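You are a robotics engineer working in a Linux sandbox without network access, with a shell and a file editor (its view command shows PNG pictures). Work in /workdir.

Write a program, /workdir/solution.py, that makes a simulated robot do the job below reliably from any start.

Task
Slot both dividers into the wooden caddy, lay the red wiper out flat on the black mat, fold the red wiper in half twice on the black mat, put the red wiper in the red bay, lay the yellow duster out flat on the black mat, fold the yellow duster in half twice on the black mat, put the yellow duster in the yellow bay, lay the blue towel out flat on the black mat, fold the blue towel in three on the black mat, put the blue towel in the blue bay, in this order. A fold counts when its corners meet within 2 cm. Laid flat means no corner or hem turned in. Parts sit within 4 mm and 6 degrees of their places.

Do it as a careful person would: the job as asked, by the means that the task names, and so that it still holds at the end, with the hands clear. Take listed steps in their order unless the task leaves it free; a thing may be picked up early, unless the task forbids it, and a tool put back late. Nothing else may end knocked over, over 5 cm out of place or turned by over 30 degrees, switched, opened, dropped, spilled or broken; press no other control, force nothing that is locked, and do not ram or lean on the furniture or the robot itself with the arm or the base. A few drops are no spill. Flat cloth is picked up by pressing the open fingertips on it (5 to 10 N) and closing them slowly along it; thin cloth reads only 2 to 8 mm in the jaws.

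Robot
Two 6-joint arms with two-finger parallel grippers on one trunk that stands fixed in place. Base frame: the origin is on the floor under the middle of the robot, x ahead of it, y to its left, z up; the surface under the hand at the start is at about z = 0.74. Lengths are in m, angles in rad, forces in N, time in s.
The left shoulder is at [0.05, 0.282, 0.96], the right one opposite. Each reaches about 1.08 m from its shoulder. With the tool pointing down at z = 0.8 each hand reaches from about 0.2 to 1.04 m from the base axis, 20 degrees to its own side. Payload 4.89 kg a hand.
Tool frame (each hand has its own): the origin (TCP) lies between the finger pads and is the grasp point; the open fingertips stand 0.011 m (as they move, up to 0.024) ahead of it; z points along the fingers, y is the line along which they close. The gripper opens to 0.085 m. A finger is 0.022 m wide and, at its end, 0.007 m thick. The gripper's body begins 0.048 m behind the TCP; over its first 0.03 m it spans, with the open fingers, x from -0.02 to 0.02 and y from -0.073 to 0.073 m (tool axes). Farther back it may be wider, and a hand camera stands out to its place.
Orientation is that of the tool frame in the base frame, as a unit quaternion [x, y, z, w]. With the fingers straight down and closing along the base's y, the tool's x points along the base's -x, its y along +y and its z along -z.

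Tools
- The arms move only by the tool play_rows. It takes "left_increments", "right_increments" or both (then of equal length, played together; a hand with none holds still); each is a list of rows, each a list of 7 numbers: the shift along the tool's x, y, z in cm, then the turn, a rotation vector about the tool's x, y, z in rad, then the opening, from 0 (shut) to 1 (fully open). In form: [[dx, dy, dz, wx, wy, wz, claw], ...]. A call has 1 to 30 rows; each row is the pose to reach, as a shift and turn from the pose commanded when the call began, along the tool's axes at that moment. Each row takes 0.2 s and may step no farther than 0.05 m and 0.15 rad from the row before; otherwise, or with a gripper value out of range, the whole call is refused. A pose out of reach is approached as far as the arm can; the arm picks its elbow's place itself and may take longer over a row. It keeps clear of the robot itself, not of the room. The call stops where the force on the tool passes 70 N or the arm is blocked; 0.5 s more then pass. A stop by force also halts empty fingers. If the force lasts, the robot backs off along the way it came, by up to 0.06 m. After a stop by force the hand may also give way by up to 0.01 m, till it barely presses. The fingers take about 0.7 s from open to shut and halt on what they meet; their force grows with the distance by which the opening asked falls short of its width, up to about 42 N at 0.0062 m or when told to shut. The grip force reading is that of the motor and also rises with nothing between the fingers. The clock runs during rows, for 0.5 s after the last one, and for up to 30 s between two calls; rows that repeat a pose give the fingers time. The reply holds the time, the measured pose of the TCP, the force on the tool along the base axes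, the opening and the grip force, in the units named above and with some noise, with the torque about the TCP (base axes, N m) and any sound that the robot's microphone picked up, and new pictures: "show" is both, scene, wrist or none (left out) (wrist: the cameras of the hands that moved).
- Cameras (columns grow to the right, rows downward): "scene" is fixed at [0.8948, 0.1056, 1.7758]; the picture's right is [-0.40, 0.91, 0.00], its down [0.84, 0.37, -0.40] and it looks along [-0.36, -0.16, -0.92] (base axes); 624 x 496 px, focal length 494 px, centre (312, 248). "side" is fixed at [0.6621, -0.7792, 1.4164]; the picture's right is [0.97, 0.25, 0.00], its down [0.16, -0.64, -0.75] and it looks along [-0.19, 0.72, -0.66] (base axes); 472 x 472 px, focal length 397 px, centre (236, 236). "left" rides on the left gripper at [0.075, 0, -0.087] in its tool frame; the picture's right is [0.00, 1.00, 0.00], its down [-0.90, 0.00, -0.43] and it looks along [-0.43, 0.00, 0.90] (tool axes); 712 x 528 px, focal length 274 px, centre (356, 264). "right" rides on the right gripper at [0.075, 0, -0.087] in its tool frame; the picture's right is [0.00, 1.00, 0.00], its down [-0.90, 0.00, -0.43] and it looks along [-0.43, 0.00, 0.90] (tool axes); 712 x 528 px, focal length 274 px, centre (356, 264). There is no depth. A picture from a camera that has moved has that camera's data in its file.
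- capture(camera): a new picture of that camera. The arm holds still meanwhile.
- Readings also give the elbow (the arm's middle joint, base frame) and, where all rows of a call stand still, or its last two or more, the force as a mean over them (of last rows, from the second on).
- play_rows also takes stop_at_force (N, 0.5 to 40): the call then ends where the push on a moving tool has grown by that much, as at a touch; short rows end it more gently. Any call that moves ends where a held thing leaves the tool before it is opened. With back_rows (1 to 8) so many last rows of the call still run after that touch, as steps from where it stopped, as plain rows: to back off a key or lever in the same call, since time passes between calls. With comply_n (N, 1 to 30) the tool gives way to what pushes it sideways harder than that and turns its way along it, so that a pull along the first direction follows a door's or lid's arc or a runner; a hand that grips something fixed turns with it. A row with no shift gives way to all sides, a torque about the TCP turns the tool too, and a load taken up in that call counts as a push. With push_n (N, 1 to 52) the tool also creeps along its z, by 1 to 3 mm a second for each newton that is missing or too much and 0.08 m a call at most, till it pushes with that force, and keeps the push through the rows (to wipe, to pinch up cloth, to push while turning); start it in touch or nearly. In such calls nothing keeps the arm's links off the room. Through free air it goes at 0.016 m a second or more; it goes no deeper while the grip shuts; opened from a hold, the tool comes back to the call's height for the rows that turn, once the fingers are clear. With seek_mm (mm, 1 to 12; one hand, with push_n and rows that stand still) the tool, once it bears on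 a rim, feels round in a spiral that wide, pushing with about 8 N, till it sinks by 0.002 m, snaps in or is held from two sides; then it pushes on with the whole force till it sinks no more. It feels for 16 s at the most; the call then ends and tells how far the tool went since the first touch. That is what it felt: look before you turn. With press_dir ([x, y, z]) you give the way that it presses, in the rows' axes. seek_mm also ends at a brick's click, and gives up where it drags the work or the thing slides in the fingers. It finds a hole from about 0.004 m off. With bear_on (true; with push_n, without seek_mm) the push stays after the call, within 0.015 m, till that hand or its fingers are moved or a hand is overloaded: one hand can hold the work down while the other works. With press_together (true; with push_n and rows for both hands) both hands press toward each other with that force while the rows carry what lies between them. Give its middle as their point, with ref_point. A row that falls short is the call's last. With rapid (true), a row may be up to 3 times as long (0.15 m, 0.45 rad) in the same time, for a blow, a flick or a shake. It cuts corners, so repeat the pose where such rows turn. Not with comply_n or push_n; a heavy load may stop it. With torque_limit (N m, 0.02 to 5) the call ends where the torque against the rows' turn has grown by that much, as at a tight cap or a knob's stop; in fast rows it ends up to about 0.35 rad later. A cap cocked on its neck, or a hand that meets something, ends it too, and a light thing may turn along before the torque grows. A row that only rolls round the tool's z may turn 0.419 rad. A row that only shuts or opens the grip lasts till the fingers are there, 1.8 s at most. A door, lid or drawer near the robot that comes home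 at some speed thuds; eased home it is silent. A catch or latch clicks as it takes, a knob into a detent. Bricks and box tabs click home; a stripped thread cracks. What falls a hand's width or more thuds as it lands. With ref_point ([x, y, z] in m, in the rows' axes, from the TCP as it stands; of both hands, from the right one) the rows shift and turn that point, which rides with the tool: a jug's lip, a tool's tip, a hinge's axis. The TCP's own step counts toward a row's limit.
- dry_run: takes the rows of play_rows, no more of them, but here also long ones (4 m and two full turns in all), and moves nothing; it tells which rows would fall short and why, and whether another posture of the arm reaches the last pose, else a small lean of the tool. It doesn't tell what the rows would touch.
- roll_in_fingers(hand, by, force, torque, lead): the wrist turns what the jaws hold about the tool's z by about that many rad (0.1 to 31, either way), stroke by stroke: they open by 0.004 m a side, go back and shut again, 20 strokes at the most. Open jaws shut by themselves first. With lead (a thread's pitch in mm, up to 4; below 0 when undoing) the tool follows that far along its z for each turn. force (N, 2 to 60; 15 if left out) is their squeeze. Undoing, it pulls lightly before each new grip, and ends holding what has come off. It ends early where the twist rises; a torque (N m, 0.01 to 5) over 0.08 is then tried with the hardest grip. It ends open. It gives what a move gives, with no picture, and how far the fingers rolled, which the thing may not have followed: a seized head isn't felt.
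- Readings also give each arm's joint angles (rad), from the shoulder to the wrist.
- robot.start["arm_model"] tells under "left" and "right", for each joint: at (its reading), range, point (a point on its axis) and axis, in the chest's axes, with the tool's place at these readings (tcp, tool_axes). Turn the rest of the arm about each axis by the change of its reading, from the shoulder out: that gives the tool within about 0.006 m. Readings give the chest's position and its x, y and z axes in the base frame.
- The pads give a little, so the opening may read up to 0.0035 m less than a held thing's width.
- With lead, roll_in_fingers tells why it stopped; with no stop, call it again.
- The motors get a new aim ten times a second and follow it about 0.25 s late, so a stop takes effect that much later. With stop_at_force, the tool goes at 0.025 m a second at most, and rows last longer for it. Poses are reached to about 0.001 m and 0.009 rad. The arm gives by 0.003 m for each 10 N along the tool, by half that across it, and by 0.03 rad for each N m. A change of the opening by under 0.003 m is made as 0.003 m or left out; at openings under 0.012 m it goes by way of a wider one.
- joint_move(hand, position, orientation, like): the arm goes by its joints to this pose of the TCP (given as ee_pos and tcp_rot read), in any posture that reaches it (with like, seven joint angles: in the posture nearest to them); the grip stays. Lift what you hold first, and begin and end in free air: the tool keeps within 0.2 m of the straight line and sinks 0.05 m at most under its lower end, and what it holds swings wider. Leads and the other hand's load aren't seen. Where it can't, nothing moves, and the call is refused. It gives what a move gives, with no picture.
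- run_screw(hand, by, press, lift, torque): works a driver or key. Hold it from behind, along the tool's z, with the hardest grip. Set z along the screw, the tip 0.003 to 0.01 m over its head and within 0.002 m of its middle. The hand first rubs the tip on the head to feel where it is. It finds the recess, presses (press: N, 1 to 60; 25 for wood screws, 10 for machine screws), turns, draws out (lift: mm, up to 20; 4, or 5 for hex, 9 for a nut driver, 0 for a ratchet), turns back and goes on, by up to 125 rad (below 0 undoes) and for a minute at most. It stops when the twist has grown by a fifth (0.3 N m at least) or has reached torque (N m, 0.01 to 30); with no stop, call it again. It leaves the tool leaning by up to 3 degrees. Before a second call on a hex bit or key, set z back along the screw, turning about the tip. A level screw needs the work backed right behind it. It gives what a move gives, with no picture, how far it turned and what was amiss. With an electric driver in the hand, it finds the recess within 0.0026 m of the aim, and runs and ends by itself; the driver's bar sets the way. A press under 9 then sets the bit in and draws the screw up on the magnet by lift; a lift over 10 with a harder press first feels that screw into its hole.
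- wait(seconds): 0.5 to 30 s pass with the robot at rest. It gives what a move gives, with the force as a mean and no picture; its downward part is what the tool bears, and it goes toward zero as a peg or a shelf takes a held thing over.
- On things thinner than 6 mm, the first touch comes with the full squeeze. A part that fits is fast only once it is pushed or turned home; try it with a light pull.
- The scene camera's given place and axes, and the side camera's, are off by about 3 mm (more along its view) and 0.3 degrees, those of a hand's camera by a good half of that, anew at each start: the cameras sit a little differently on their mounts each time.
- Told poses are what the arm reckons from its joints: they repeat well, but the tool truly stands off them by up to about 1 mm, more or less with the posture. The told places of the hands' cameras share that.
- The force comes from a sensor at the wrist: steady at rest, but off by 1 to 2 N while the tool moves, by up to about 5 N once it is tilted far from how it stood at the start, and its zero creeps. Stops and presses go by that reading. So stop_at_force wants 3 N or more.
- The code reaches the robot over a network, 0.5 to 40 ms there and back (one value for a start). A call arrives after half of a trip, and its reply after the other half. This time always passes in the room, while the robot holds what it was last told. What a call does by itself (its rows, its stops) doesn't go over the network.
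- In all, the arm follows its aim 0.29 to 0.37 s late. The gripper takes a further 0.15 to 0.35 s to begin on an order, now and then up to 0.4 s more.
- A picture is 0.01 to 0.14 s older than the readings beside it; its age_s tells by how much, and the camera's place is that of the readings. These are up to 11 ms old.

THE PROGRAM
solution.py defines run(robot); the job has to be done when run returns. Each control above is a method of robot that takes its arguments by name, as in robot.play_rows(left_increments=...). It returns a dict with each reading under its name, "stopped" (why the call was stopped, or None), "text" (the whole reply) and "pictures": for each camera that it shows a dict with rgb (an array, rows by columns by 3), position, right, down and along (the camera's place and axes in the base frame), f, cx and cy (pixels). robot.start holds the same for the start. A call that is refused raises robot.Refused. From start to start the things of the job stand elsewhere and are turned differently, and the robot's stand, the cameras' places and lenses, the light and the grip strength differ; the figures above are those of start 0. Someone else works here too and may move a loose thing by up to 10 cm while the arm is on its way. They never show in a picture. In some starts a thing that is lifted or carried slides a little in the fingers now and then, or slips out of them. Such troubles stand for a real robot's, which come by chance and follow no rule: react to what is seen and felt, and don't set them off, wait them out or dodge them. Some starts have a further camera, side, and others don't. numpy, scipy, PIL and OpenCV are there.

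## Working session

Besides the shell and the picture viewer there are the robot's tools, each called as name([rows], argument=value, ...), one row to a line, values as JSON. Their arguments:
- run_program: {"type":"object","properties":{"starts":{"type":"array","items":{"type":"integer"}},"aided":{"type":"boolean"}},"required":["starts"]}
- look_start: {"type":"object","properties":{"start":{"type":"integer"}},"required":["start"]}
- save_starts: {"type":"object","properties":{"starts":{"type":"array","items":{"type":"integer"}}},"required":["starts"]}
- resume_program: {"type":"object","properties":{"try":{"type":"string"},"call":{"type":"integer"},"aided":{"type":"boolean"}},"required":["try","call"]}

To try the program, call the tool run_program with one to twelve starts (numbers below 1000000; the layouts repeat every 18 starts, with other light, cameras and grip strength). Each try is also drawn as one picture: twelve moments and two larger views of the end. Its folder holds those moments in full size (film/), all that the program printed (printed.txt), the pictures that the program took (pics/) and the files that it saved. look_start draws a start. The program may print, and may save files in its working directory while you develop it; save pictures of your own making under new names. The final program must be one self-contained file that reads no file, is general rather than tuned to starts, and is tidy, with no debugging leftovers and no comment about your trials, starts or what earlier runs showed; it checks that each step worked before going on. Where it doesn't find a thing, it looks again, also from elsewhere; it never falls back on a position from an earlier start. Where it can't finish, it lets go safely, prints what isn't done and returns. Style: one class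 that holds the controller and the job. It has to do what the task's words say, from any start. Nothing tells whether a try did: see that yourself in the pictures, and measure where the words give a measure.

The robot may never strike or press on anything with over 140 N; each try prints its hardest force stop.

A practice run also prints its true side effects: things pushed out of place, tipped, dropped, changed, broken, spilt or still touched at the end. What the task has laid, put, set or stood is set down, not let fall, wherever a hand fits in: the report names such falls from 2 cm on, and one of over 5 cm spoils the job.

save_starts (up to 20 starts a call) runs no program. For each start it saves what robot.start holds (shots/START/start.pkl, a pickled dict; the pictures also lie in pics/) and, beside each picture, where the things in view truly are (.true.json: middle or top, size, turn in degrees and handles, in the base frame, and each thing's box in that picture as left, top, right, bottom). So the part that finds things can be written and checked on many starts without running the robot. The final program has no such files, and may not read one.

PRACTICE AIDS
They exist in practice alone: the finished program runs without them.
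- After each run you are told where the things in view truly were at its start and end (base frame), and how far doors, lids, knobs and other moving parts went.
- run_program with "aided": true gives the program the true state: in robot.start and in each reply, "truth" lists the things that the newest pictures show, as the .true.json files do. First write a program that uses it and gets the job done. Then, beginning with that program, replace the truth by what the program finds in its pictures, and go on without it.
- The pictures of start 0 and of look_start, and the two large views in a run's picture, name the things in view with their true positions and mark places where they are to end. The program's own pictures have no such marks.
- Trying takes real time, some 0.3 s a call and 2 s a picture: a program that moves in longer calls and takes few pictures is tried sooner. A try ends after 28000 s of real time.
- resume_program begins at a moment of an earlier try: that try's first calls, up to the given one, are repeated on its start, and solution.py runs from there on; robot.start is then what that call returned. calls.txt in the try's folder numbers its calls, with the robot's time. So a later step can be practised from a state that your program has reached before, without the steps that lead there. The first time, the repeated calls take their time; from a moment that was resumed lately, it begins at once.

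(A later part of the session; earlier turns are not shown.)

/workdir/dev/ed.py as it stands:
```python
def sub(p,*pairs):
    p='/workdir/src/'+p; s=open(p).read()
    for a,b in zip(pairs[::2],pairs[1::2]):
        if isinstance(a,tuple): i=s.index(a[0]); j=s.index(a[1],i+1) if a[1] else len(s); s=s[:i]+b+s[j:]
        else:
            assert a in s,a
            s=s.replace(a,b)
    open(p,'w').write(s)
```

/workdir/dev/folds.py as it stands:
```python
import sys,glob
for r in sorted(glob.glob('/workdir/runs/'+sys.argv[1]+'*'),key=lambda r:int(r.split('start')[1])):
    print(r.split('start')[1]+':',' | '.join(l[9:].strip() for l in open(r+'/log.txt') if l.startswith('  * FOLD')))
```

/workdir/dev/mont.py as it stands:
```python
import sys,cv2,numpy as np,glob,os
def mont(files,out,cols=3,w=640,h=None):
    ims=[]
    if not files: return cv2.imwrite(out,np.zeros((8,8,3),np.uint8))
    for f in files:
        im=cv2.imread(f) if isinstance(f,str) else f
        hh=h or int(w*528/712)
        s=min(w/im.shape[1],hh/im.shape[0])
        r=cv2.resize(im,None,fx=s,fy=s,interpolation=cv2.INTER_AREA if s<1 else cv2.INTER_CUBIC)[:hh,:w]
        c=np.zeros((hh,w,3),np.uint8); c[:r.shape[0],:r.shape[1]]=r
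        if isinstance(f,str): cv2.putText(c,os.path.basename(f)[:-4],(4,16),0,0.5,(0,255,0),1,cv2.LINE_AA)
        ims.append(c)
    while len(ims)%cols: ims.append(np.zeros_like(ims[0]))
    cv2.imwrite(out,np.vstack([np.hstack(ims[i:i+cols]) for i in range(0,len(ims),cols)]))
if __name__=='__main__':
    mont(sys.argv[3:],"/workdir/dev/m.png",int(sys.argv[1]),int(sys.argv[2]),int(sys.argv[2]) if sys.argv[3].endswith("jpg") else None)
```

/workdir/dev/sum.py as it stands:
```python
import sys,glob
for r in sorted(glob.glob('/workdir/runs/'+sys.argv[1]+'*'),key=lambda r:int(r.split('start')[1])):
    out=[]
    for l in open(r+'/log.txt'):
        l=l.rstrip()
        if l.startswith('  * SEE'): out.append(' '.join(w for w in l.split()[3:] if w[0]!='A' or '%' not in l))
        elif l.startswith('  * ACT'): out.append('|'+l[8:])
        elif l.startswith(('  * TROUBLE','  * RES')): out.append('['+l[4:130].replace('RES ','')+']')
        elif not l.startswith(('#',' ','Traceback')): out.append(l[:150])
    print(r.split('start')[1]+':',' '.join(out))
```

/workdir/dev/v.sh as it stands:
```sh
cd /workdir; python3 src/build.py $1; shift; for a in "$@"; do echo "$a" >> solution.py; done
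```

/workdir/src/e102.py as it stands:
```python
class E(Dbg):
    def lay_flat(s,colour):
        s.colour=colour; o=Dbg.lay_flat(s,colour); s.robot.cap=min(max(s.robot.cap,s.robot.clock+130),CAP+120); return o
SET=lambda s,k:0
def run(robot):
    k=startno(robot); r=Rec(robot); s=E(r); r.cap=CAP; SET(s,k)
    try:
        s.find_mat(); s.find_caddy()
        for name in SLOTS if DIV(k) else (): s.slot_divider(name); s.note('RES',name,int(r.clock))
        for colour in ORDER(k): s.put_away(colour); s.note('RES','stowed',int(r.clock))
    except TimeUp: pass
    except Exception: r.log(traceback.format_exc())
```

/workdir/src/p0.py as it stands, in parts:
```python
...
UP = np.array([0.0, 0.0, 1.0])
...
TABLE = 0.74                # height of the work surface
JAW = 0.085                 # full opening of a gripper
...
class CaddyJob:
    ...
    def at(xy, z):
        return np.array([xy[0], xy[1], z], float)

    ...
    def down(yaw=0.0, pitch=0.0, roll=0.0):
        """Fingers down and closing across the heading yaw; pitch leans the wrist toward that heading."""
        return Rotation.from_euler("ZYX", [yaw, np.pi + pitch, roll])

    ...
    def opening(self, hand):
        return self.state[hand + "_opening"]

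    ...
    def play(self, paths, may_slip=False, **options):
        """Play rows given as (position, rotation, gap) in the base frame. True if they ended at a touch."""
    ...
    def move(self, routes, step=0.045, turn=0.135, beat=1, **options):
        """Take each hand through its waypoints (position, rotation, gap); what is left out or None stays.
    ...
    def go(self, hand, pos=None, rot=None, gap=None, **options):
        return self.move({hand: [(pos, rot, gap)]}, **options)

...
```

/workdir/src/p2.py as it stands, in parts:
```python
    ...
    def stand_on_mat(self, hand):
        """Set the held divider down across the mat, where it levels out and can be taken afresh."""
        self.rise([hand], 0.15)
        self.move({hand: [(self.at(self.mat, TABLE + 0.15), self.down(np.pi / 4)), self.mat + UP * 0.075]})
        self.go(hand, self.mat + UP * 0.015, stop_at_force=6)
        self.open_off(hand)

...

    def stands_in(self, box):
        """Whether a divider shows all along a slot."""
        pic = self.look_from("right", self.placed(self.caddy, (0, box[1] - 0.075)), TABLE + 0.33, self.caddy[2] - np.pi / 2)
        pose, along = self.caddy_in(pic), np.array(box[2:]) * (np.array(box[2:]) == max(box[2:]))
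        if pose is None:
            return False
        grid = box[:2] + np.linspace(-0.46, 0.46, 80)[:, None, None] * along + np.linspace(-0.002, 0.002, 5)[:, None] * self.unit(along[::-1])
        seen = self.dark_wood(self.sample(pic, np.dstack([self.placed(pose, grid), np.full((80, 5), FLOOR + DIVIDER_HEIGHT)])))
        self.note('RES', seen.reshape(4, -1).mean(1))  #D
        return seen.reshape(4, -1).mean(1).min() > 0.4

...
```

```bash
cd /workdir; ls runs/101*/film | tr '\n' ' '; sed -n '/^#61 /,/^#66 /p' runs/101*/log.txt | cut -c1-150; python3 dev/mont.py 4 400 $(ls runs/101*/film/*.png | sed -n 7,10p)
```

```text
00_0s.png 01_18s.png 02_29s.png 03_42s.png 04_59s.png 05_72s.png 06_90s.png 07_102s.png 08_129s.png 09_154s.png 10_175s.png 11_200s.png #61 141.5  | L [0.4107,0.025,0.8571] F[0.7,0.0,-0.5] o25.9
#62 143.4 {'rapid': True} | L [0.4431,0.4051,1.0141] F[0.0,0.3,-0.2] o85.1 | R [0.4419,-0.3547,1.0144] F[-0.1,0.7,0.7] o84.7
#63 144.9 {'rapid': True} | R [0.4672,-0.3251,1.0708] F[0.5,0.3,0.7] o84.7
#64 144.9 capture{'camera': 'right'}
#65 147.7 {'rapid': True} | R [0.3745,-0.3239,0.9701] F[0.4,0.8,1.7] o84.7
#66 147.7 capture{'camera': 'right'}
```

View /workdir/dev/m.png

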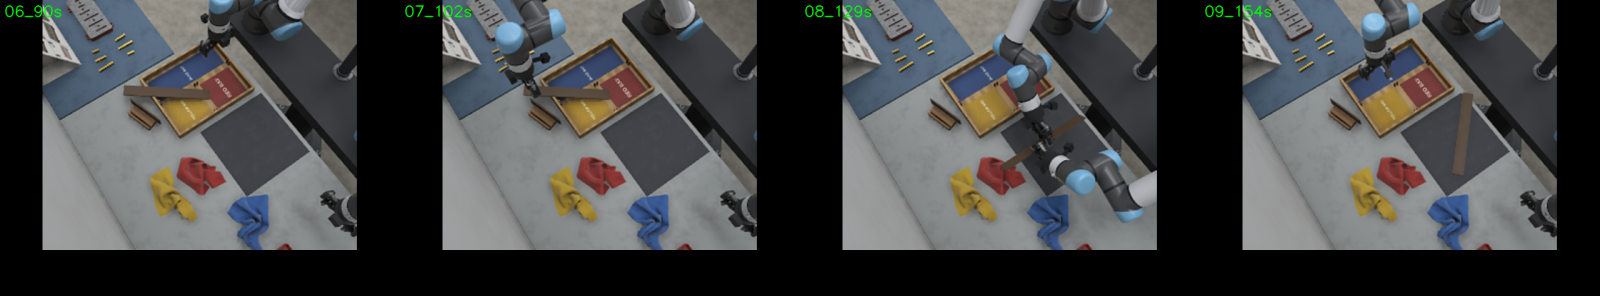

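```bash
cd /workdir; python3 - <<'EOF'
import sys; sys.path.insert(0,'/workdir/dev')
from ed import sub
sub('p2.py',('        self.move({hand: [(self.at(self.mat, TABLE + 0.15)','    def stands_in'),'''        place = self.mat + [0.02, 0.02, 0]
        self.move({hand: [(self.at(place, TABLE + 0.15), self.down(np.pi / 4)), place + UP * 0.075]})
        self.go(hand, place + UP * 0.03, stop_at_force=4)
        self.play({hand: [(self.pos[hand], self.rot[hand], 0.0)] * 8}, True, push_n=9)
        self.move({hand: [self.pos[hand] + UP * 0.0005] * 2}, may_slip=True)
        self.open_off(hand)

    def open_off(self, hand):
        """Open just clear of a divider, let it come to rest and rise from it."""
        gaps = [min(self.opening(hand) + more, JAW) for more in [0.007] * 7 + [0.018] * 4]
        self.move({hand: [(None, None, gap) for gap in gaps] + [self.pos[hand] + UP * 0.07]}, step=0.02)

''')
EOF
sh dev/v.sh e102.py CAP=300 "DIV=lambda k:k in(12,7)" "ORDER=lambda k:[['red','yellow','blue'],['red','blue','yellow'],['yellow','red','blue'],['blue','red','yellow']][k%4]" "SET=lambda s,k:setattr(s,'V',[(.056,.02,.008),(.056,.028,.008),(.084,.024,.01)][k%3])"
```

```text
(no output)
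```

run_program(starts=[18,19,20,21,22,23,25,28,29,30,32,33], aided=true)

```text
start 18: the program ran to its end; ended at 301 s after 184 calls; force stops 0; side effects: wp wiper is still touched; picture: runs/102_start18/film.png
truly, at the start (base frame, m): long divider middle [0.747, -0.226, 0.772], turned -93.0 degrees; short divider middle [0.707, -0.224, 0.772], turned -93.0 degrees; red wiper middle [0.679, 0.157, 0.757], its own corners [[0.66, 0.254, 0.741], [0.626, 0.16, 0.741], [0.69, 0.133, 0.756], [0.663, 0.202, 0.76]], 22% lying open; black mat top [0.412, 0.125, 0.744], turned -90.0 degrees; red bay top [0.372, -0.155, 0.746], turned -90.0 degrees; yellow duster middle [0.84, 0.041, 0.757], its own corners [[0.856, 0.148, 0.744], [0.843, 0.069, 0.741], [0.777, -0.064, 0.741], [0.908, 0.047, 0.741]], 27% lying open; yellow bay top [0.562, -0.155, 0.746], turned -90.0 degrees; blue towel middle [0.606, 0.414, 0.757], its own corners [[0.647, 0.501, 0.741], [0.653, 0.398, 0.741], [0.601, 0.326, 0.741], [0.5, 0.364, 0.741]], 27% lying open; blue bay top [0.467, -0.31, 0.746], turned -90.0 degrees; wooden caddy middle [0.467, -0.225, 0.762], turned -90.0 degrees; red scrap tray middle [0.627, 0.565, 0.756], turned -90.0 degrees; divider rest middle [0.727, -0.225, 0.752], turned -93.0 degrees; cracked impeller middle [0.687, 0.69, 0.758], turned -90.0 degrees
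truly, at the end (base frame, m): long divider middle [0.747, -0.226, 0.772], turned -93.0 degrees; short divider middle [0.707, -0.224, 0.772], turned -93.0 degrees; red wiper middle [0.463, 0.141, 0.752], its own corners [[0.54, 0.24, 0.745], [0.414, 0.254, 0.745], [0.335, 0.036, 0.745], [0.515, 0.04, 0.744]], 54% lying open; black mat top [0.412, 0.125, 0.744], turned -90.0 degrees; red bay top [0.378, -0.156, 0.746], turned -90.0 degrees; yellow duster middle [0.561, -0.155, 0.749], its own corners [[0.492, -0.21, 0.747], [0.501, -0.215, 0.749], [0.507, -0.215, 0.747], [0.493, -0.207, 0.747]], 27% lying open; yellow bay top [0.568, -0.156, 0.746], turned -90.0 degrees; blue towel middle [0.606, 0.414, 0.757], its own corners [[0.647, 0.501, 0.741], [0.653, 0.398, 0.741], [0.601, 0.326, 0.741], [0.5, 0.364, 0.741]], 27% lying open; blue bay top [0.473, -0.311, 0.746], turned -90.0 degrees; wooden caddy middle [0.473, -0.225, 0.762], turned -90.0 degrees; divider rest middle [0.727, -0.225, 0.752], turned -93.0 degrees; red scrap tray middle [0.627, 0.565, 0.756], turned -90.0 degrees

start 19: the program ran to its end; ended at 302 s after 193 calls; force stops 0; side effects: wp duster is still touched; picture: runs/102_start19/film.png
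truly, at the start (base frame, m): long divider middle [0.806, -0.235, 0.772], turned -95.0 degrees; short divider middle [0.766, -0.232, 0.772], turned -95.0 degrees; red wiper middle [0.73, -0.007, 0.757], its own corners [[0.682, 0.086, 0.741], [0.691, -0.011, 0.741], [0.792, -0.046, 0.741], [0.757, 0.059, 0.741]], 25% lying open; black mat top [0.462, 0.025, 0.744], turned -90.0 degrees; red bay top [0.422, -0.255, 0.746], turned -90.0 degrees; yellow duster middle [0.959, 0.036, 0.754], its own corners [[0.949, 0.148, 0.745], [0.959, 0.052, 0.741], [0.945, -0.09, 0.741], [1.03, 0.049, 0.741]], 26% lying open; yellow bay top [0.612, -0.255, 0.746], turned -90.0 degrees; blue towel middle [0.72, 0.284, 0.754], its own corners [[0.732, 0.382, 0.741], [0.773, 0.289, 0.741], [0.73, 0.195, 0.741], [0.595, 0.231, 0.741]], 33% lying open; blue bay top [0.517, -0.41, 0.746], turned -90.0 degrees; wooden caddy middle [0.517, -0.325, 0.762], turned -90.0 degrees; divider rest middle [0.786, -0.234, 0.752], turned -95.0 degrees; red scrap tray middle [0.677, 0.465, 0.756], turned -90.0 degrees
truly, at the end (base frame, m): long divider middle [0.806, -0.235, 0.772], turned -94.0 degrees; short divider middle [0.766, -0.232, 0.772], turned -95.0 degrees; red wiper middle [0.726, -0.007, 0.754], its own corners [[0.676, 0.085, 0.741], [0.692, -0.012, 0.741], [0.794, -0.046, 0.741], [0.758, 0.059, 0.741]], 25% lying open; black mat top [0.462, 0.025, 0.744], turned -90.0 degrees; red bay top [0.422, -0.255, 0.746], turned -90.0 degrees; yellow duster middle [0.607, -0.01, 1.03], its own corners [[0.655, -0.056, 1.046], [0.622, -0.068, 1.016], [0.6, 0.128, 1.093], [0.546, 0.04, 0.897]], 17% lying open; yellow bay top [0.612, -0.255, 0.746], turned -90.0 degrees; blue towel middle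 [0.72, 0.284, 0.754], its own corners [[0.732, 0.382, 0.741], [0.773, 0.289, 0.741], [0.73, 0.195, 0.741], [0.595, 0.231, 0.741]], 33% lying open; blue bay top [0.517, -0.41, 0.746], turned -90.0 degrees; divider rest middle [0.786, -0.233, 0.752], turned -95.0 degrees; wooden caddy middle [0.517, -0.325, 0.762], turned -90.0 degrees
trouble: the corners of the yellow cloth do not meet

start 20: the program ran to its end; ended at 347 s after 215 calls; force stops 0; side effects: wp duster is still touched; picture: runs/102_start20/film.png
truly, at the start (base frame, m): long divider middle [0.865, -0.258, 0.772], turned -88.0 degrees; short divider middle [0.825, -0.259, 0.772], turned -88.0 degrees; red wiper middle [0.769, 0.092, 0.758], its own corners [[0.74, 0.187, 0.756], [0.711, 0.093, 0.741], [0.817, 0.056, 0.741], [0.773, 0.172, 0.741]], 27% lying open; black mat top [0.512, 0.075, 0.744], turned -90.0 degrees; red bay top [0.472, -0.205, 0.746], turned -90.0 degrees; yellow duster middle [0.967, 0.114, 0.754], its own corners [[0.963, 0.228, 0.741], [0.952, 0.137, 0.74], [0.959, -0.035, 0.741], [0.984, 0.149, 0.75]], 25% lying open; yellow bay top [0.662, -0.205, 0.746], turned -90.0 degrees; blue towel middle [0.684, 0.349, 0.756], its own corners [[0.716, 0.425, 0.741], [0.714, 0.32, 0.741], [0.681, 0.248, 0.741], [0.562, 0.387, 0.742]], 35% lying open; blue bay top [0.567, -0.36, 0.746], turned -90.0 degrees; wooden caddy middle [0.567, -0.275, 0.762], turned -90.0 degrees; red scrap tray middle [0.727, 0.515, 0.756], turned -90.0 degrees; divider rest middle [0.845, -0.259, 0.752], turned -88.0 degrees; blue impeller middle [0.677, 0.64, 0.758], turned -78.0 degrees
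truly, at the end (base frame, m): long divider middle [0.865, -0.258, 0.772], turned -88.0 degrees; short divider middle [0.825, -0.259, 0.772], turned -88.0 degrees; red wiper middle [0.769, 0.092, 0.757], its own corners [[0.74, 0.186, 0.756], [0.711, 0.093, 0.741], [0.817, 0.056, 0.741], [0.773, 0.172, 0.741]], 27% lying open; black mat top [0.512, 0.075, 0.744], turned -90.0 degrees; red bay top [0.472, -0.205, 0.746], turned -90.0 degrees; yellow duster middle [0.638, -0.023, 1.094], its own corners [[0.684, -0.043, 0.963], [0.6, -0.023, 1.133], [0.596, -0.042, 1.152], [0.679, -0.039, 0.979]], 10% lying open; yellow bay top [0.662, -0.205, 0.746], turned -90.0 degrees; blue towel middle [0.684, 0.349, 0.756], its own corners [[0.716, 0.425, 0.741], [0.714, 0.32, 0.741], [0.681, 0.248, 0.741], [0.562, 0.387, 0.742]], 35% lying open; blue bay top [0.567, -0.36, 0.746], turned -90.0 degrees; wooden caddy middle [0.567, -0.275, 0.762], turned -90.0 degrees; divider rest middle [0.845, -0.259, 0.752], turned -88.0 degrees
trouble: the corners of the yellow cloth do not meet

start 21: the program ran to its end; ended at 303 s after 184 calls; force stops 0; side effects: wp wiper is still touched; picture: runs/102_start21/film.png
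truly, at the start (base frame, m): long divider middle [0.759, -0.328, 0.772], turned -72.0 degrees; short divider middle [0.721, -0.34, 0.772], turned -72.0 degrees; red wiper middle [0.678, 0.01, 0.754], its own corners [[0.61, 0.095, 0.741], [0.616, 0.013, 0.741], [0.701, -0.025, 0.741], [0.677, 0.074, 0.745]], 30% lying open; black mat top [0.412, 0.025, 0.744], turned -90.0 degrees; red bay top [0.372, -0.255, 0.746], turned -90.0 degrees; yellow duster middle [0.821, 0.035, 0.753], its own corners [[0.815, 0.149, 0.743], [0.803, 0.058, 0.74], [0.768, -0.093, 0.741], [0.904, 0.06, 0.741]], 32% lying open; yellow bay top [0.562, -0.255, 0.746], turned -90.0 degrees; blue towel middle [0.629, 0.283, 0.758], its own corners [[0.653, 0.384, 0.741], [0.683, 0.272, 0.741], [0.654, 0.191, 0.741], [0.504, 0.235, 0.741]], 33% lying open; blue bay top [0.467, -0.41, 0.746], turned -90.0 degrees; wooden caddy middle [0.467, -0.325, 0.762], turned -90.0 degrees; divider rest middle [0.74, -0.334, 0.752], turned -72.0 degrees; red scrap tray middle [0.627, 0.465, 0.756], turned -90.0 degrees
truly, at the end (base frame, m): long divider middle [0.468, -0.34, 0.77], turned 0.0 degrees; short divider middle [0.469, -0.255, 0.77], turned 90.0 degrees; red wiper middle [0.32, -0.009, 0.752], its own corners [[0.402, -0.16, 0.75], [0.315, -0.032, 0.745], [0.278, 0.151, 0.745], [0.304, -0.069, 0.744]], 34% lying open; black mat top [0.412, 0.025, 0.744], turned -90.0 degrees; red bay top [0.374, -0.254, 0.746], turned -90.0 degrees; yellow duster middle [0.821, 0.035, 0.753], its own corners [[0.815, 0.149, 0.743], [0.803, 0.058, 0.74], [0.768, -0.093, 0.741], [0.904, 0.06, 0.741]], 32% lying open; yellow bay top [0.564, -0.254, 0.746], turned -90.0 degrees; blue towel middle [0.629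, 0.283, 0.758], its own corners [[0.653, 0.384, 0.741], [0.683, 0.272, 0.741], [0.654, 0.191, 0.741], [0.504, 0.235, 0.741]], 33% lying open; blue bay top [0.469, -0.409, 0.746], turned -90.0 degrees; wooden caddy middle [0.469, -0.323, 0.762], turned -90.0 degrees

start 22: the program ran to its end; ended at 302 s after 187 calls; force stops 0; side effects: wp towel is still touched; picture: runs/102_start22/film.png
truly, at the start (base frame, m): long divider middle [0.807, -0.295, 0.772], turned -84.0 degrees; short divider middle [0.767, -0.3, 0.772], turned -84.0 degrees; red wiper middle [0.713, 0.046, 0.756], its own corners [[0.658, 0.137, 0.741], [0.666, 0.048, 0.741], [0.756, 0.022, 0.741], [0.737, 0.111, 0.743]], 22% lying open; black mat top [0.462, 0.025, 0.744], turned -90.0 degrees; red bay top [0.422, -0.255, 0.746], turned -90.0 degrees; yellow duster middle [0.926, 0.033, 0.754], its own corners [[0.902, 0.148, 0.741], [0.901, 0.06, 0.741], [0.915, -0.089, 0.741], [1.004, 0.056, 0.741]], 30% lying open; yellow bay top [0.612, -0.255, 0.746], turned -90.0 degrees; blue towel middle [0.677, 0.297, 0.757], its own corners [[0.746, 0.383, 0.741], [0.73, 0.27, 0.741], [0.674, 0.213, 0.741], [0.557, 0.255, 0.741]], 30% lying open; blue bay top [0.517, -0.41, 0.746], turned -90.0 degrees; wooden caddy middle [0.517, -0.325, 0.762], turned -90.0 degrees; divider rest middle [0.787, -0.298, 0.752], turned -84.0 degrees; short stitching lock middle [0.672, -0.64, 0.748], turned -96.0 degrees
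truly, at the end (base frame, m): long divider middle [0.807, -0.295, 0.772], turned -84.0 degrees; short divider middle [0.767, -0.3, 0.772], turned -84.0 degrees; red wiper middle [0.67, 0.043, 0.752], its own corners [[0.654, 0.142, 0.742], [0.658, 0.051, 0.741], [0.72, -0.026, 0.742], [0.698, 0.104, 0.751]], 23% lying open; black mat top [0.462, 0.025, 0.744], turned -90.0 degrees; red bay top [0.422, -0.255, 0.746], turned -90.0 degrees; yellow duster middle [0.926, 0.033, 0.754], its own corners [[0.902, 0.148, 0.741], [0.901, 0.06, 0.741], [0.915, -0.089, 0.741], [1.004, 0.056, 0.741]], 30% lying open; yellow bay top [0.612, -0.255, 0.746], turned -90.0 degrees; blue towel middle [0.614, -0.007, 1.039], its own corners [[0.649, 0.024, 0.964], [0.597, 0.17, 1.084], [0.59, -0.022, 0.899], [0.596, -0.153, 1.088]], 19% lying open; blue bay top [0.517, -0.41, 0.746], turned -90.0 degrees; wooden caddy middle [0.517, -0.325, 0.762], turned -90.0 degrees; divider rest middle [0.787, -0.298, 0.752], turned -84.0 degrees
trouble: a pose is out of reach

start 23: the program ran to its end; ended at 301 s after 181 calls; force stops 0; side effects: wp towel is still touched; picture: runs/102_start23/film.png
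truly, at the start (base frame, m): long divider middle [0.761, -0.22, 0.772], turned -88.0 degrees; short divider middle [0.721, -0.221, 0.772], turned -88.0 degrees; red wiper middle [0.653, 0.142, 0.754], its own corners [[0.596, 0.221, 0.741], [0.612, 0.161, 0.741], [0.692, 0.138, 0.763], [0.605, 0.202, 0.748]], 25% lying open; black mat top [0.412, 0.125, 0.744], turned -90.0 degrees; red bay top [0.372, -0.155, 0.746], turned -90.0 degrees; yellow duster middle [0.87, 0.131, 0.754], its own corners [[0.867, 0.245, 0.743], [0.844, 0.157, 0.74], [0.877, -0.004, 0.741], [0.867, 0.17, 0.76]], 21% lying open; yellow bay top [0.562, -0.155, 0.746], turned -90.0 degrees; blue towel middle [0.619, 0.416, 0.759], its own corners [[0.63, 0.484, 0.744], [0.669, 0.4, 0.741], [0.603, 0.33, 0.741], [0.506, 0.376, 0.741]], 27% lying open; blue bay top [0.467, -0.31, 0.746], turned -90.0 degrees; divider rest middle [0.741, -0.221, 0.752], turned -88.0 degrees; wooden caddy middle [0.467, -0.225, 0.762], turned -90.0 degrees; red scrap tray middle [0.627, 0.565, 0.756], turned -90.0 degrees; short stitching lock middle [0.622, -0.54, 0.748], turned -96.0 degrees; long stitching lock middle [0.752, -0.54, 0.748], turned -87.0 degrees
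truly, at the end (base frame, m): long divider middle [0.761, -0.22, 0.772], turned -88.0 degrees; short divider middle [0.721, -0.221, 0.772], turned -88.0 degrees; red wiper middle [0.635, 0.138, 0.752], its own corners [[0.578, 0.222, 0.741], [0.609, 0.166, 0.741], [0.625, 0.094, 0.743], [0.563, 0.202, 0.745]], 32% lying open; black mat top [0.412, 0.125, 0.744], turned -90.0 degrees; red bay top [0.372, -0.155, 0.746], turned -90.0 degrees; yellow duster middle [0.87, 0.131, 0.754], its own corners [[0.867, 0.245, 0.743], [0.844, 0.157, 0.74], [0.877, -0.004, 0.741], [0.867, 0.17, 0.76]], 21% lying open; yellow bay top [0.562, -0.155, 0.746], turned -90.0 degrees; blue towel middle [0.414, 0.129, 0.746], its own corners [[0.537, -0.012, 0.745], [0.286, 0.021, 0.745], [0.286, 0.238, 0.745], [0.534, 0.267, 0.745]], 92% lying open; blue bay top [0.467, -0.31, 0.746], turned -90.0 degrees; wooden caddy middle [0.467, -0.225, 0.762], turned -90.0 degrees
trouble: a pose is out of reach

start 25: the program ran to its end; ended at 377 s after 233 calls; force stops 0; side effects: wp towel is still touched; picture: runs/102_start25/film.png
truly, at the start (base frame, m): long divider middle [0.693, -0.311, 0.772], turned -100.0 degrees; short divider middle [0.653, -0.304, 0.772], turned -100.0 degrees; red wiper middle [0.625, -0.038, 0.756], its own corners [[0.586, 0.06, 0.76], [0.564, -0.023, 0.741], [0.666, -0.074, 0.741], [0.629, 0.037, 0.743]], 24% lying open; black mat top [0.362, -0.025, 0.744], turned -90.0 degrees; red bay top [0.322, -0.305, 0.746], turned -90.0 degrees; yellow duster middle [0.802, -0.02, 0.753], its own corners [[0.811, 0.097, 0.741], [0.782, 0.006, 0.74], [0.746, -0.125, 0.741], [0.829, 0.009, 0.778]], 23% lying open; yellow bay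 top [0.512, -0.305, 0.746], turned -90.0 degrees; blue towel middle [0.586, 0.245, 0.757], its own corners [[0.622, 0.317, 0.741], [0.583, 0.241, 0.741], [0.557, 0.151, 0.741], [0.473, 0.203, 0.741]], 27% lying open; blue bay top [0.417, -0.46, 0.746], turned -90.0 degrees; wooden caddy middle [0.417, -0.375, 0.762], turned -90.0 degrees; divider rest middle [0.673, -0.308, 0.752], turned -100.0 degrees; red scrap tray middle [0.577, 0.415, 0.756], turned -90.0 degrees
truly, at the end (base frame, m): long divider middle [0.417, -0.389, 0.77], turned 180.0 degrees; short divider middle [0.417, -0.304, 0.77], turned 90.0 degrees; red wiper middle [0.621, -0.038, 0.754], its own corners [[0.554, 0.048, 0.741], [0.564, -0.02, 0.741], [0.666, -0.07, 0.741], [0.622, 0.037, 0.743]], 27% lying open; black mat top [0.362, -0.025, 0.744], turned -90.0 degrees; red bay top [0.322, -0.303, 0.746], turned -90.0 degrees; yellow duster middle [0.802, -0.02, 0.753], its own corners [[0.811, 0.097, 0.741], [0.782, 0.006, 0.74], [0.746, -0.125, 0.741], [0.829, 0.009, 0.778]], 23% lying open; yellow bay top [0.512, -0.303, 0.746], turned -90.0 degrees; blue towel middle [0.307, 0.033, 0.749], its own corners [[0.248, -0.153, 0.758], [0.302, 0.088, 0.745], [0.429, 0.174, 0.741], [0.25, 0.104, 0.756]], 47% lying open; blue bay top [0.417, -0.458, 0.746], turned -90.0 degrees; wooden caddy middle [0.417, -0.372, 0.762], turned -90.0 degrees; red scrap tray middle [0.577, 0.415, 0.756], turned -90.0 degrees
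trouble: the corners of the blue cloth do not meet

start 28: the program ran to its end; ended at 302 s after 186 calls; force stops 0; side effects: wp wiper is still touched; picture: runs/102_start28/film.png
truly, at the start (base frame, m): long divider middle [0.824, -0.187, 0.772], turned -87.0 degrees; short divider middle [0.784, -0.188, 0.772], turned -87.0 degrees; red wiper middle [0.691, 0.103, 0.755], its own corners [[0.633, 0.182, 0.741], [0.649, 0.122, 0.741], [0.756, 0.089, 0.741], [0.638, 0.173, 0.743]], 25% lying open; black mat top [0.462, 0.075, 0.744], turned -90.0 degrees; red bay top [0.422, -0.205, 0.746], turned -90.0 degrees; yellow duster middle [0.893, 0.055, 0.755], its own corners [[0.861, 0.163, 0.744], [0.881, 0.073, 0.74], [0.953, -0.043, 0.741], [0.931, 0.117, 0.741]], 30% lying open; yellow bay top [0.612, -0.205, 0.746], turned -90.0 degrees; blue towel middle [0.706, 0.365, 0.757], its own corners [[0.775, 0.449, 0.741], [0.777, 0.36, 0.741], [0.701, 0.284, 0.741], [0.582, 0.348, 0.741]], 29% lying open; blue bay top [0.517, -0.36, 0.746], turned -90.0 degrees; wooden caddy middle [0.517, -0.275, 0.762], turned -90.0 degrees; divider rest middle [0.804, -0.188, 0.752], turned -87.0 degrees; short stitching lock middle [0.672, -0.59, 0.748], turned -96.0 degrees; red scrap tray middle [0.677, 0.515, 0.756], turned -90.0 degrees; long stitching lock middle [0.672, -0.64, 0.748], turned -90.0 degrees; long stitching lock middle [0.802, -0.59, 0.748], turned -87.0 degrees
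truly, at the end (base frame, m): long divider middle [0.824, -0.187, 0.772], turned -87.0 degrees; short divider middle [0.784, -0.188, 0.772], turned -87.0 degrees; red wiper middle [0.611, 0.038, 1.107], its own corners [[0.64, 0.024, 0.958], [0.61, 0.047, 1.043], [0.536, 0.04, 1.192], [0.591, -0.006, 1.034]], 13% lying open; black mat top [0.462, 0.075, 0.744], turned -90.0 degrees; red bay top [0.422, -0.205, 0.746], turned -90.0 degrees; yellow duster middle [0.893, 0.055, 0.755], its own corners [[0.861, 0.163, 0.744], [0.881, 0.073, 0.74], [0.953, -0.043, 0.741], [0.931, 0.117, 0.741]], 30% lying open; yellow bay top [0.612, -0.205, 0.746], turned -90.0 degrees; blue towel middle [0.706, 0.365, 0.757], its own corners [[0.775, 0.449, 0.741], [0.777, 0.36, 0.741], [0.701, 0.284, 0.741], [0.582, 0.348, 0.741]], 29% lying open; blue bay top [0.517, -0.36, 0.746], turned -90.0 degrees; divider rest middle [0.804, -0.188, 0.752], turned -87.0 degrees; wooden caddy middle [0.517, -0.275, 0.762], turned -90.0 degrees
trouble: the corners of the red cloth do not meet

start 29: the program ran to its end; ended at 303 s after 179 calls; force stops 0; side effects: wp duster is still touched; picture: runs/102_start29/film.png
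truly, at the start (base frame, m): long divider middle [0.863, -0.236, 0.772], turned -90.0 degrees; short divider middle [0.823, -0.236, 0.772], turned -90.0 degrees; red wiper middle [0.771, 0.061, 0.756], its own corners [[0.714, 0.152, 0.755], [0.718, 0.065, 0.741], [0.816, 0.028, 0.741], [0.743, 0.113, 0.764]], 23% lying open; black mat top [0.512, 0.075, 0.744], turned -90.0 degrees; red bay top [0.472, -0.205, 0.746], turned -90.0 degrees; yellow duster middle [0.967, 0.074, 0.756], its own corners [[0.954, 0.179, 0.741], [0.952, 0.088, 0.741], [0.941, -0.056, 0.741], [1.036, 0.113, 0.741]], 29% lying open; yellow bay top [0.662, -0.205, 0.746], turned -90.0 degrees; blue towel middle [0.729, 0.341, 0.755], its own corners [[0.731, 0.411, 0.748], [0.772, 0.351, 0.742], [0.783, 0.266, 0.741], [0.625, 0.291, 0.741]], 27% lying open; blue bay top [0.567, -0.36, 0.746], turned -90.0 degrees; wooden caddy middle [0.567, -0.275, 0.762], turned -90.0 degrees; red scrap tray middle [0.727, 0.515, 0.756], turned -90.0 degrees; divider rest middle [0.843, -0.236, 0.752], turned -90.0 degrees; short stitching lock middle [0.722, -0.59, 0.748], turned -96.0 degrees; blue impeller middle [0.677, 0.64, 0.758], turned -78.0 degrees
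truly, at the end (base frame, m): long divider middle [0.863, -0.236, 0.772], turned -90.0 degrees; short divider middle [0.823, -0.236, 0.772], turned -90.0 degrees; red wiper middle [0.764, 0.061, 0.754], its own corners [[0.699, 0.144, 0.744], [0.718, 0.065, 0.741], [0.813, 0.03, 0.741], [0.732, 0.127, 0.749]], 22% lying open; black mat top [0.512, 0.075, 0.744], turned -90.0 degrees; red bay top [0.472, -0.205, 0.746], turned -90.0 degrees; yellow duster middle [0.602, 0.008, 0.987], its own corners [[0.591, -0.104, 1.046], [0.602, -0.109, 0.878], [0.561, 0.084, 0.863], [0.592, 0.078, 1.064]], 9% lying open; yellow bay top [0.662, -0.205, 0.746], turned -90.0 degrees; blue towel middle [0.729, 0.341, 0.755], its own corners [[0.731, 0.411, 0.748], [0.772, 0.351, 0.742], [0.783, 0.266, 0.741], [0.625, 0.291, 0.741]], 27% lying open; blue bay top [0.567, -0.36, 0.746], turned -90.0 degrees; wooden caddy middle [0.567, -0.275, 0.762], turned -90.0 degrees; divider rest middle [0.843, -0.236, 0.752], turned -90.0 degrees
trouble: the corners of the yellow cloth do not meet

start 30: the program ran to its end; ended at 307 s after 170 calls; force stops 0; side effects: wp towel is still touched; picture: runs/102_start30/film.png
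truly, at the start (base frame, m): long divider middle [0.893, -0.311, 0.772], turned -85.0 degrees; short divider middle [0.854, -0.315, 0.772], turned -85.0 degrees; red wiper middle [0.779, 0.056, 0.755], its own corners [[0.745, 0.157, 0.758], [0.713, 0.073, 0.744], [0.814, 0.017, 0.741], [0.806, 0.131, 0.758]], 29% lying open; black mat top [0.512, 0.025, 0.744], turned -90.0 degrees; red bay top [0.472, -0.255, 0.746], turned -90.0 degrees; yellow duster middle [0.934, 0.006, 0.755], its own corners [[0.964, 0.113, 0.741], [0.929, 0.026, 0.74], [0.859, -0.106, 0.741], [1.011, 0.005, 0.741]], 28% lying open; yellow bay top [0.662, -0.255, 0.746], turned -90.0 degrees; blue towel middle [0.756, 0.301, 0.759], its own corners [[0.778, 0.376, 0.741], [0.798, 0.293, 0.741], [0.74, 0.211, 0.741], [0.64, 0.267, 0.741]], 26% lying open; blue bay top [0.567, -0.41, 0.746], turned -90.0 degrees; red scrap tray middle [0.727, 0.465, 0.756], turned -90.0 degrees
truly, at the end (base frame, m): long divider middle [0.893, -0.311, 0.772], turned -85.0 degrees; short divider middle [0.854, -0.315, 0.772], turned -85.0 degrees; red wiper middle [0.748, 0.054, 0.751], its own corners [[0.638, 0.115, 0.745], [0.711, 0.047, 0.741], [0.809, 0.011, 0.741], [0.778, 0.14, 0.759]], 34% lying open; black mat top [0.512, 0.025, 0.744], turned -90.0 degrees; red bay top [0.472, -0.255, 0.746], turned -90.0 degrees; yellow duster middle [0.934, 0.006, 0.755], its own corners [[0.964, 0.113, 0.741], [0.929, 0.026, 0.74], [0.859, -0.106, 0.741], [1.011, 0.005, 0.741]], 28% lying open; yellow bay top [0.662, -0.255, 0.746], turned -90.0 degrees; blue towel middle [0.513, 0.026, 0.746], its own corners [[0.644, -0.1, 0.745], [0.651, 0.103, 0.747], [0.393, 0.148, 0.745], [0.385, -0.092, 0.745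]], 86% lying open; blue bay top [0.567, -0.41, 0.746], turned -90.0 degrees; wooden caddy middle [0.567, -0.325, 0.762], turned -90.0 degrees
trouble: the corners of the blue cloth do not meet

start 32: the program ran to its end; ended at 423 s after 260 calls; force stops 0; side effects: wp wiper is still touched; picture: runs/102_start32/film.png
truly, at the start (base frame, m): long divider middle [0.727, -0.31, 0.772], turned -79.0 degrees; short divider middle [0.688, -0.318, 0.772], turned -79.0 degrees; red wiper middle [0.609, 0.018, 0.755], its own corners [[0.569, 0.12, 0.756], [0.544, 0.027, 0.741], [0.651, -0.019, 0.741], [0.638, 0.107, 0.741]], 31% lying open; black mat top [0.362, 0.025, 0.744], turned -90.0 degrees; red bay top [0.322, -0.255, 0.746], turned -90.0 degrees; yellow duster middle [0.814, 0.011, 0.753], its own corners [[0.824, 0.125, 0.741], [0.8, 0.038, 0.74], [0.795, -0.14, 0.741], [0.833, 0.055, 0.763]], 23% lying open; yellow bay top [0.512, -0.255, 0.746], turned -90.0 degrees; blue towel middle [0.619, 0.292, 0.758], its own corners [[0.639, 0.372, 0.741], [0.671, 0.321, 0.741], [0.605, 0.2, 0.741], [0.516, 0.245, 0.741]], 25% lying open; blue bay top [0.417, -0.41, 0.746], turned -90.0 degrees; red scrap tray middle [0.577, 0.465, 0.756], turned -90.0 degrees; divider rest middle [0.707, -0.314, 0.752], turned -79.0 degrees; wooden caddy middle [0.417, -0.325, 0.762], turned -90.0 degrees; short stitching lock middle [0.572, -0.64, 0.748], turned -96.0 degrees; long stitching lock middle [0.702, -0.64, 0.748], turned -87.0 degrees; blue impeller middle [0.527, 0.59, 0.758], turned -78.0 degrees; cracked impeller middle [0.637, 0.59, 0.758], turned -90.0 degrees
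truly, at the end (base frame, m): long divider middle [0.727, -0.31, 0.772], turned -79.0 degrees; short divider middle [0.688, -0.318, 0.772], turned -79.0 degrees; red wiper middle [0.408, 0.029, 0.755], its own corners [[0.423, 0.027, 0.745], [0.43, -0.037, 0.746], [0.441, -0.023, 0.752], [0.407, 0.054, 0.745]], 17% lying open; black mat top [0.362, 0.025, 0.744], turned -90.0 degrees; red bay top [0.322, -0.256, 0.746], turned -90.0 degrees; yellow duster middle [0.814, 0.011, 0.753], its own corners [[0.824, 0.125, 0.741], [0.8, 0.038, 0.74], [0.795, -0.14, 0.741], [0.833, 0.055, 0.763]], 23% lying open; yellow bay top [0.512, -0.256, 0.746], turned -90.0 degrees; blue towel middle [0.619, 0.292, 0.758], its own corners [[0.639, 0.372, 0.741], [0.671, 0.321, 0.741], [0.605, 0.2, 0.741], [0.516, 0.245, 0.741]], 25% lying open; blue bay top [0.417, -0.411, 0.746], turned -90.0 degrees; wooden caddy middle [0.417, -0.325, 0.762], turned -90.0 degrees; divider rest middle [0.707, -0.314, 0.752], turned -79.0 degrees; short stitching lock middle [0.572, -0.64, 0.748], turned -96.0 degrees; red scrap tray middle [0.577, 0.465, 0.756], turned -90.0 degrees
trouble: the corners of the red cloth do not meet
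trouble: something slipped out of the fingers

start 33: the program ran to its end; ended at 302 s after 207 calls; force stops 0; side effects: wp duster is still touched; picture: runs/102_start33/film.png
truly, at the start (base frame, m): long divider middle [0.793, -0.23, 0.772], turned -92.0 degrees; short divider middle [0.753, -0.229, 0.772], turned -92.0 degrees; red wiper middle [0.727, 0.124, 0.761], its own corners [[0.665, 0.208, 0.743], [0.676, 0.13, 0.743], [0.775, 0.104, 0.741], [0.733, 0.179, 0.76]], 20% lying open; black mat top [0.462, 0.075, 0.744], turned -90.0 degrees; red bay top [0.422, -0.205, 0.746], turned -90.0 degrees; yellow duster middle [0.897, 0.102, 0.757], its own corners [[0.878, 0.208, 0.742], [0.885, 0.115, 0.74], [0.927, -0.027, 0.744], [0.898, 0.158, 0.771]], 20% lying open; yellow bay top [0.612, -0.205, 0.746], turned -90.0 degrees; blue towel middle [0.677, 0.322, 0.755], its own corners [[0.695, 0.39, 0.742], [0.727, 0.312, 0.741], [0.661, 0.234, 0.741], [0.554, 0.298, 0.741]], 27% lying open; blue bay top [0.517, -0.36, 0.746], turned -90.0 degrees; red scrap tray middle [0.677, 0.515, 0.756], turned -90.0 degrees; wooden caddy middle [0.517, -0.275, 0.762], turned -90.0 degrees; divider rest middle [0.773, -0.229, 0.752], turned -92.0 degrees; cracked impeller middle [0.737, 0.64, 0.758], turned -90.0 degrees; blue impeller middle [0.627, 0.64, 0.758], turned -78.0 degrees
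truly, at the end (base frame, m): long divider middle [0.793, -0.23, 0.772], turned -92.0 degrees; short divider middle [0.753, -0.229, 0.772], turned -92.0 degrees; red wiper middle [0.718, 0.122, 0.756], its own corners [[0.664, 0.206, 0.741], [0.675, 0.13, 0.741], [0.783, 0.105, 0.741], [0.694, 0.187, 0.75]], 24% lying open; red bay top [0.422, -0.206, 0.746], turned -90.0 degrees; yellow duster middle [0.58, -0.017, 0.989], its own corners [[0.593, -0.037, 0.91], [0.541, 0.011, 0.828], [0.628, -0.033, 0.959], [0.607, -0.034, 1.13]], 17% lying open; yellow bay top [0.612, -0.206, 0.746], turned -90.0 degrees; blue towel middle [0.677, 0.322, 0.755], its own corners [[0.695, 0.39, 0.742], [0.727, 0.312, 0.741], [0.661, 0.234, 0.741], [0.554, 0.298, 0.741]], 27% lying open; blue bay top [0.517, -0.361, 0.746], turned -90.0 degrees; wooden caddy middle [0.517, -0.275, 0.762], turned -90.0 degrees; divider rest middle [0.773, -0.229, 0.752], turned -92.0 degrees
```

```bash
cd /workdir; python3 dev/sum.py 102; python3 dev/folds.py 102
```

```text
18: 27% |S o3.2 |Lo219 n1.5 d219 F2 |Sh225 n1.5 d229 F3 96% |s2:15 99% |s4:12 99% [flat 126] o2.0/2.4 d233 F2 52% o2.4 o2.8 27% [stowed 228] 21% |S o3.6 |Sh199 n0.0 |Sh215
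19: 26% |S o2.0 |Lo272 n1.7 d263 F2 |Lo260 n1.7 d252 F2 |Sh217 n0.0 |Sh230 n1.7 d242 F1 97% |s5:11 100% [flat 166] o2.0/2.0 d235 F2 53% o2.9 o2.3 27% [TROUBLE the corners of the yellow cloth do not meet] ! 27% |S o2.9 |Lo171 n2.0 d169 F5 |Lo273
20: 25% |S o2.0 |Sh242 n0.0 |Sh256 n2.0 d244 F1 b-106 78% |S o2.5 |Sh226 n2.5 d197 F2 b105 51% |S o2.0 |Sh241 n1.5 d213 F2 b-168 98% |s2:9 100% [flat 215] o2.0/2.0 d233 F2 53% o2.5 o2.7 28% [TROUBLE the corners of the yellow cloth do not meet] ! 28% |S o6.0 |Lo172 n2.0 d168 F7 |Lo264
21: [over F-1 28,-0,-21 t1 z104] [A F-0 27,-1,-22 t3 z73] [B F-0 27,-1,-21 t0 z73] [in F1 27,0,-21 t0 z46] [[1.0, 1.0, 1.0, 1.0]] [long 68] [over F-0 -1,0,-21 t0 z105] [A F-1 -0,-3,-20 t9 z73] [B F-0 -1,1,-20 t0 z73] [in F7 0,1,-20 t0 z46] [[1.0, 1.0, 1.0, 1.0]] [short 133] 30% |S o3.9 |Lo272 n1.7 d256 F2 |Lo276 n2.0 d333 F2? |Sh198 n2.0 d168 F5 85% |S o2.5 |Sh230
22: 30% |S o2.7 |Sh257 n2.5 d225 F2 b-164 68% |P o2.5/2.7 d195 F3 90% |P o2.5/2.7 d157 F3 86% |P o2.7/7.3 d175 F2 99% |s3:11 100% [flat 165] [TROUBLE a pose is out of reach] o2.5/4.0 ! 33% |S o3.5 |Lo291 n1.5 d290 F3 |Sh260 n0.0 |Sh249 n0.0 |Lo356
23: 27% |S o2.7 |Sh222 n1.5 d200 F2 b73 99% |s4:7 100% [flat 88] [TROUBLE a pose is out of reach] o2.5/2.5 ! 42% |S o3.2 |Lo275 n0.0 |Lo274 n2.0 d273 F2 |Sh193 n2.7 d166 F1 46% |S o2.5 |Sh255 n2.5 d234 F2 b-160 68% |P
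25: [over F-1 28,1,-21 t0 z105] [A F-1 27,1,-22 t2 z75] [B F-1 28,-0,-21 t1 z71] [in F1 27,0,-21 t0 z46] [[1.0, 1.0, 1.0, 1.0]] [long 68] [over F-0 0,0,-21 t0 z105] [A F0 0,-3,-21 t9 z72] [B F-0 0,0,-21 t0 z72] [in F0 0,1,-21 t0 z46] [[0.99, 1.0, 1.0, 1.0]] [short 133] 27% |S o2.6 |Sh228 n1.9 d199 F2 b164 92% |s0:30 95% |s2:20 97% |s4:18 96% |s5:19 100% [flat 244] o3.8/3.2 32% [TROUBLE the corners of the blue cloth do not meet] ! 32% |S o3.8 |Lo290 n1.6 d280 F3 |Sh265 n0.0 |Sh271
28: 25% |S o1.9 |Lo257 n1.7 d246 F0 |Sh201 n1.7 d198 F2 98% |P o2.4/2.9 d182 F1 98% |s5:10 100% [flat 140] o3.6/3.1 d233 F2 48% o6.5 o4.1 25% [TROUBLE the corners of the red cloth do not meet] ! 25% |S o5.5 |Lo148 n2.4 d154 F11 |Lo164 n2.9 d174 F3 |Lo240
29: 29% |S o2.1 |Sh222 n1.5 d202 F2 b-71 91% |P o2.5/2.5 d172 F2 86% |P o2.1/2.5 d172 F2 99% [flat 122] o2.1/2.1 d232 F1 55% [TROUBLE the corners of the yellow cloth do not meet] ! 55% |P o2.5/2.5 d158 F2 54% |S o2.1 |Lo261 n2.1 d248 F2 |Sh215 n2.1 d196 F2 49% |S o2.1 |Sh222
30: 26% |S o2.9 |Sh215 n2.0 d187 F1 b-168 79% |W |W |W |W 84% |P o2.9/2.3 d199 F2 98% |s0:13 98% |s4:16 99% [flat 176] o2.3/8.8 37% [TROUBLE the corners of the blue cloth do not meet] ! 37% |S o2.3 |Sh230 n2.9 d216 F2 b-165 69% |P o2.9/2.9 d171 F2 86% |W |W
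32: 31% |S o2.9 |Sh229 n2.9 d199 F0 b136 84% |W 84% |F o2.3/2.3 d170 F2 60% |S o2.3 |Sh225 n0.0 |Sh224 n0.0 |Lo325 n1.7 d310 F1 |Sh242 n0.0 |Sh205 n1.7 d213 F2 94% |s2:30 98% |s0:9 98% [flat 296] o3.2/3.5 d235 F2 49% o4.3 o8.1 27% [TROUBLE the corners of the red cloth do not meet] ! 27% |S o8.1 |Lo163 [TROUBLE something slipped out of the fingers] n4.9 ! 19% |S
33: 20% |S o2.9 |Sh216 n1.9 d204 F1 b-134 46% |S o2.9 |Lo224 n0.0 |Lo222 n0.0 |Lo223 n0.0 |Lo219 n1.6 d199 F0 |Sh208 n0.0 |Sh250 n3.2 d246 F0 40% |S o1.6 |Lo281 n1.6 d297 F2
18: air 01:2,1 32:0,0 | down 01:1,0 32:-2,0 h28 | Q256/124/255/126 a2 o2.0/2.4 d233 F2 01:1,0 32:-2,0 h8 | air 4,-1 -2,-1 -6,2 2,-1 | down 4,2 1,0 -9,2 4,-4 =15 h30 | Q127/129/126/133 a1 o2.4 o2.8 4,2 0,0 -8,3 4,-4 =14 h12 | air 6,-5 -7,3 -4,4 5,-3 | down 6,-2 -3,3 -9,3 5,-5 =16 h19 | BAY o2.0/1.5 6,-2 -3,3 -9,3 5,-5 =16 h17
19: air 01:0,-2 32:-16,-6 | down 01:-6,-6 32:-23,-7 h29 | Q254/134/260/125 a6 o2.0/2.0 d235 F2 01:-5,-6 32:-23,-7 h13 | air 4,-4 -3,10 -5,8 5,-14 | down 4,-3 -7,9 -4,11 8,-17 =30 h36 | Q139/124/140/136 a9 o2.9 o2.3 4,-4 -7,10 -4,12 7,-18 =31 h27
20: air 03:2,-2 12:6,-3 | down 03:2,0 12:7,-4 h29 | Q258/125/259/131 a3 o2.0/2.0 d233 F2 03:2,0 12:7,-5 h10 | air -10,9 -5,1 21,-12 -5,1 | down -8,8 -8,0 22,-14 -6,6 =37 h35 | Q127/125/135/159 a16 o2.5 o2.7 -7,8 -9,0 22,-14 -6,6 =37 h18
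21: 
22: 31 34 | down -139,-35 -131,43 135,34 135,-42 h30
23: 
25: 37 34 | down -140,-36 -136,42 138,38 137,-42 h24 | Q83/212/80/207 a4 o3.8/3.2 -140,-37 -136,42 138,37 137,-43 h23
28: air 03:1,-2 12:-2,-5 | down 03:4,0 12:3,-3 h19 | Q258/118/256/120 a4 o3.6/3.1 d233 F2 03:4,0 12:2,-3 h15 | air -10,2 0,-4 6,2 4,0 | down -7,8 -6,-4 7,-2 5,-2 =19 h40 | Q112/132/128/137 a8 o6.5 o4.1 -6,8 -6,-4 7,-2 5,-2 =17 h22
29: air 03:21,-9 12:34,-8 | down 03:22,-7 12:33,-6 h20 | Q254/135/255/140 a3 o2.1/2.1 d232 F1 03:22,-7 12:34,-6 h6
30: 36 44 | down -40,-136 39,-134 38,134 -37,135 h30 | Q283/96/279/82 a3 o2.3/8.8 -40,-136 39,-134 38,134 -37,136 h25
32: air 03:5,-2 12:-5,1 | down 03:-1,1 12:-7,0 h18 | Q260/120/258/120 a3 o3.2/3.5 d235 F2 03:-1,1 12:-8,0 h15 | air 20,-15 -2,3 -10,14 -6,-3 | down 21,-15 -4,4 -10,15 -8,-3 =43 h33 | Q115/131/138/156 a19 o4.3 o8.1 22,-15 -4,4 -10,15 -8,-3 =43 h27
33: 
```

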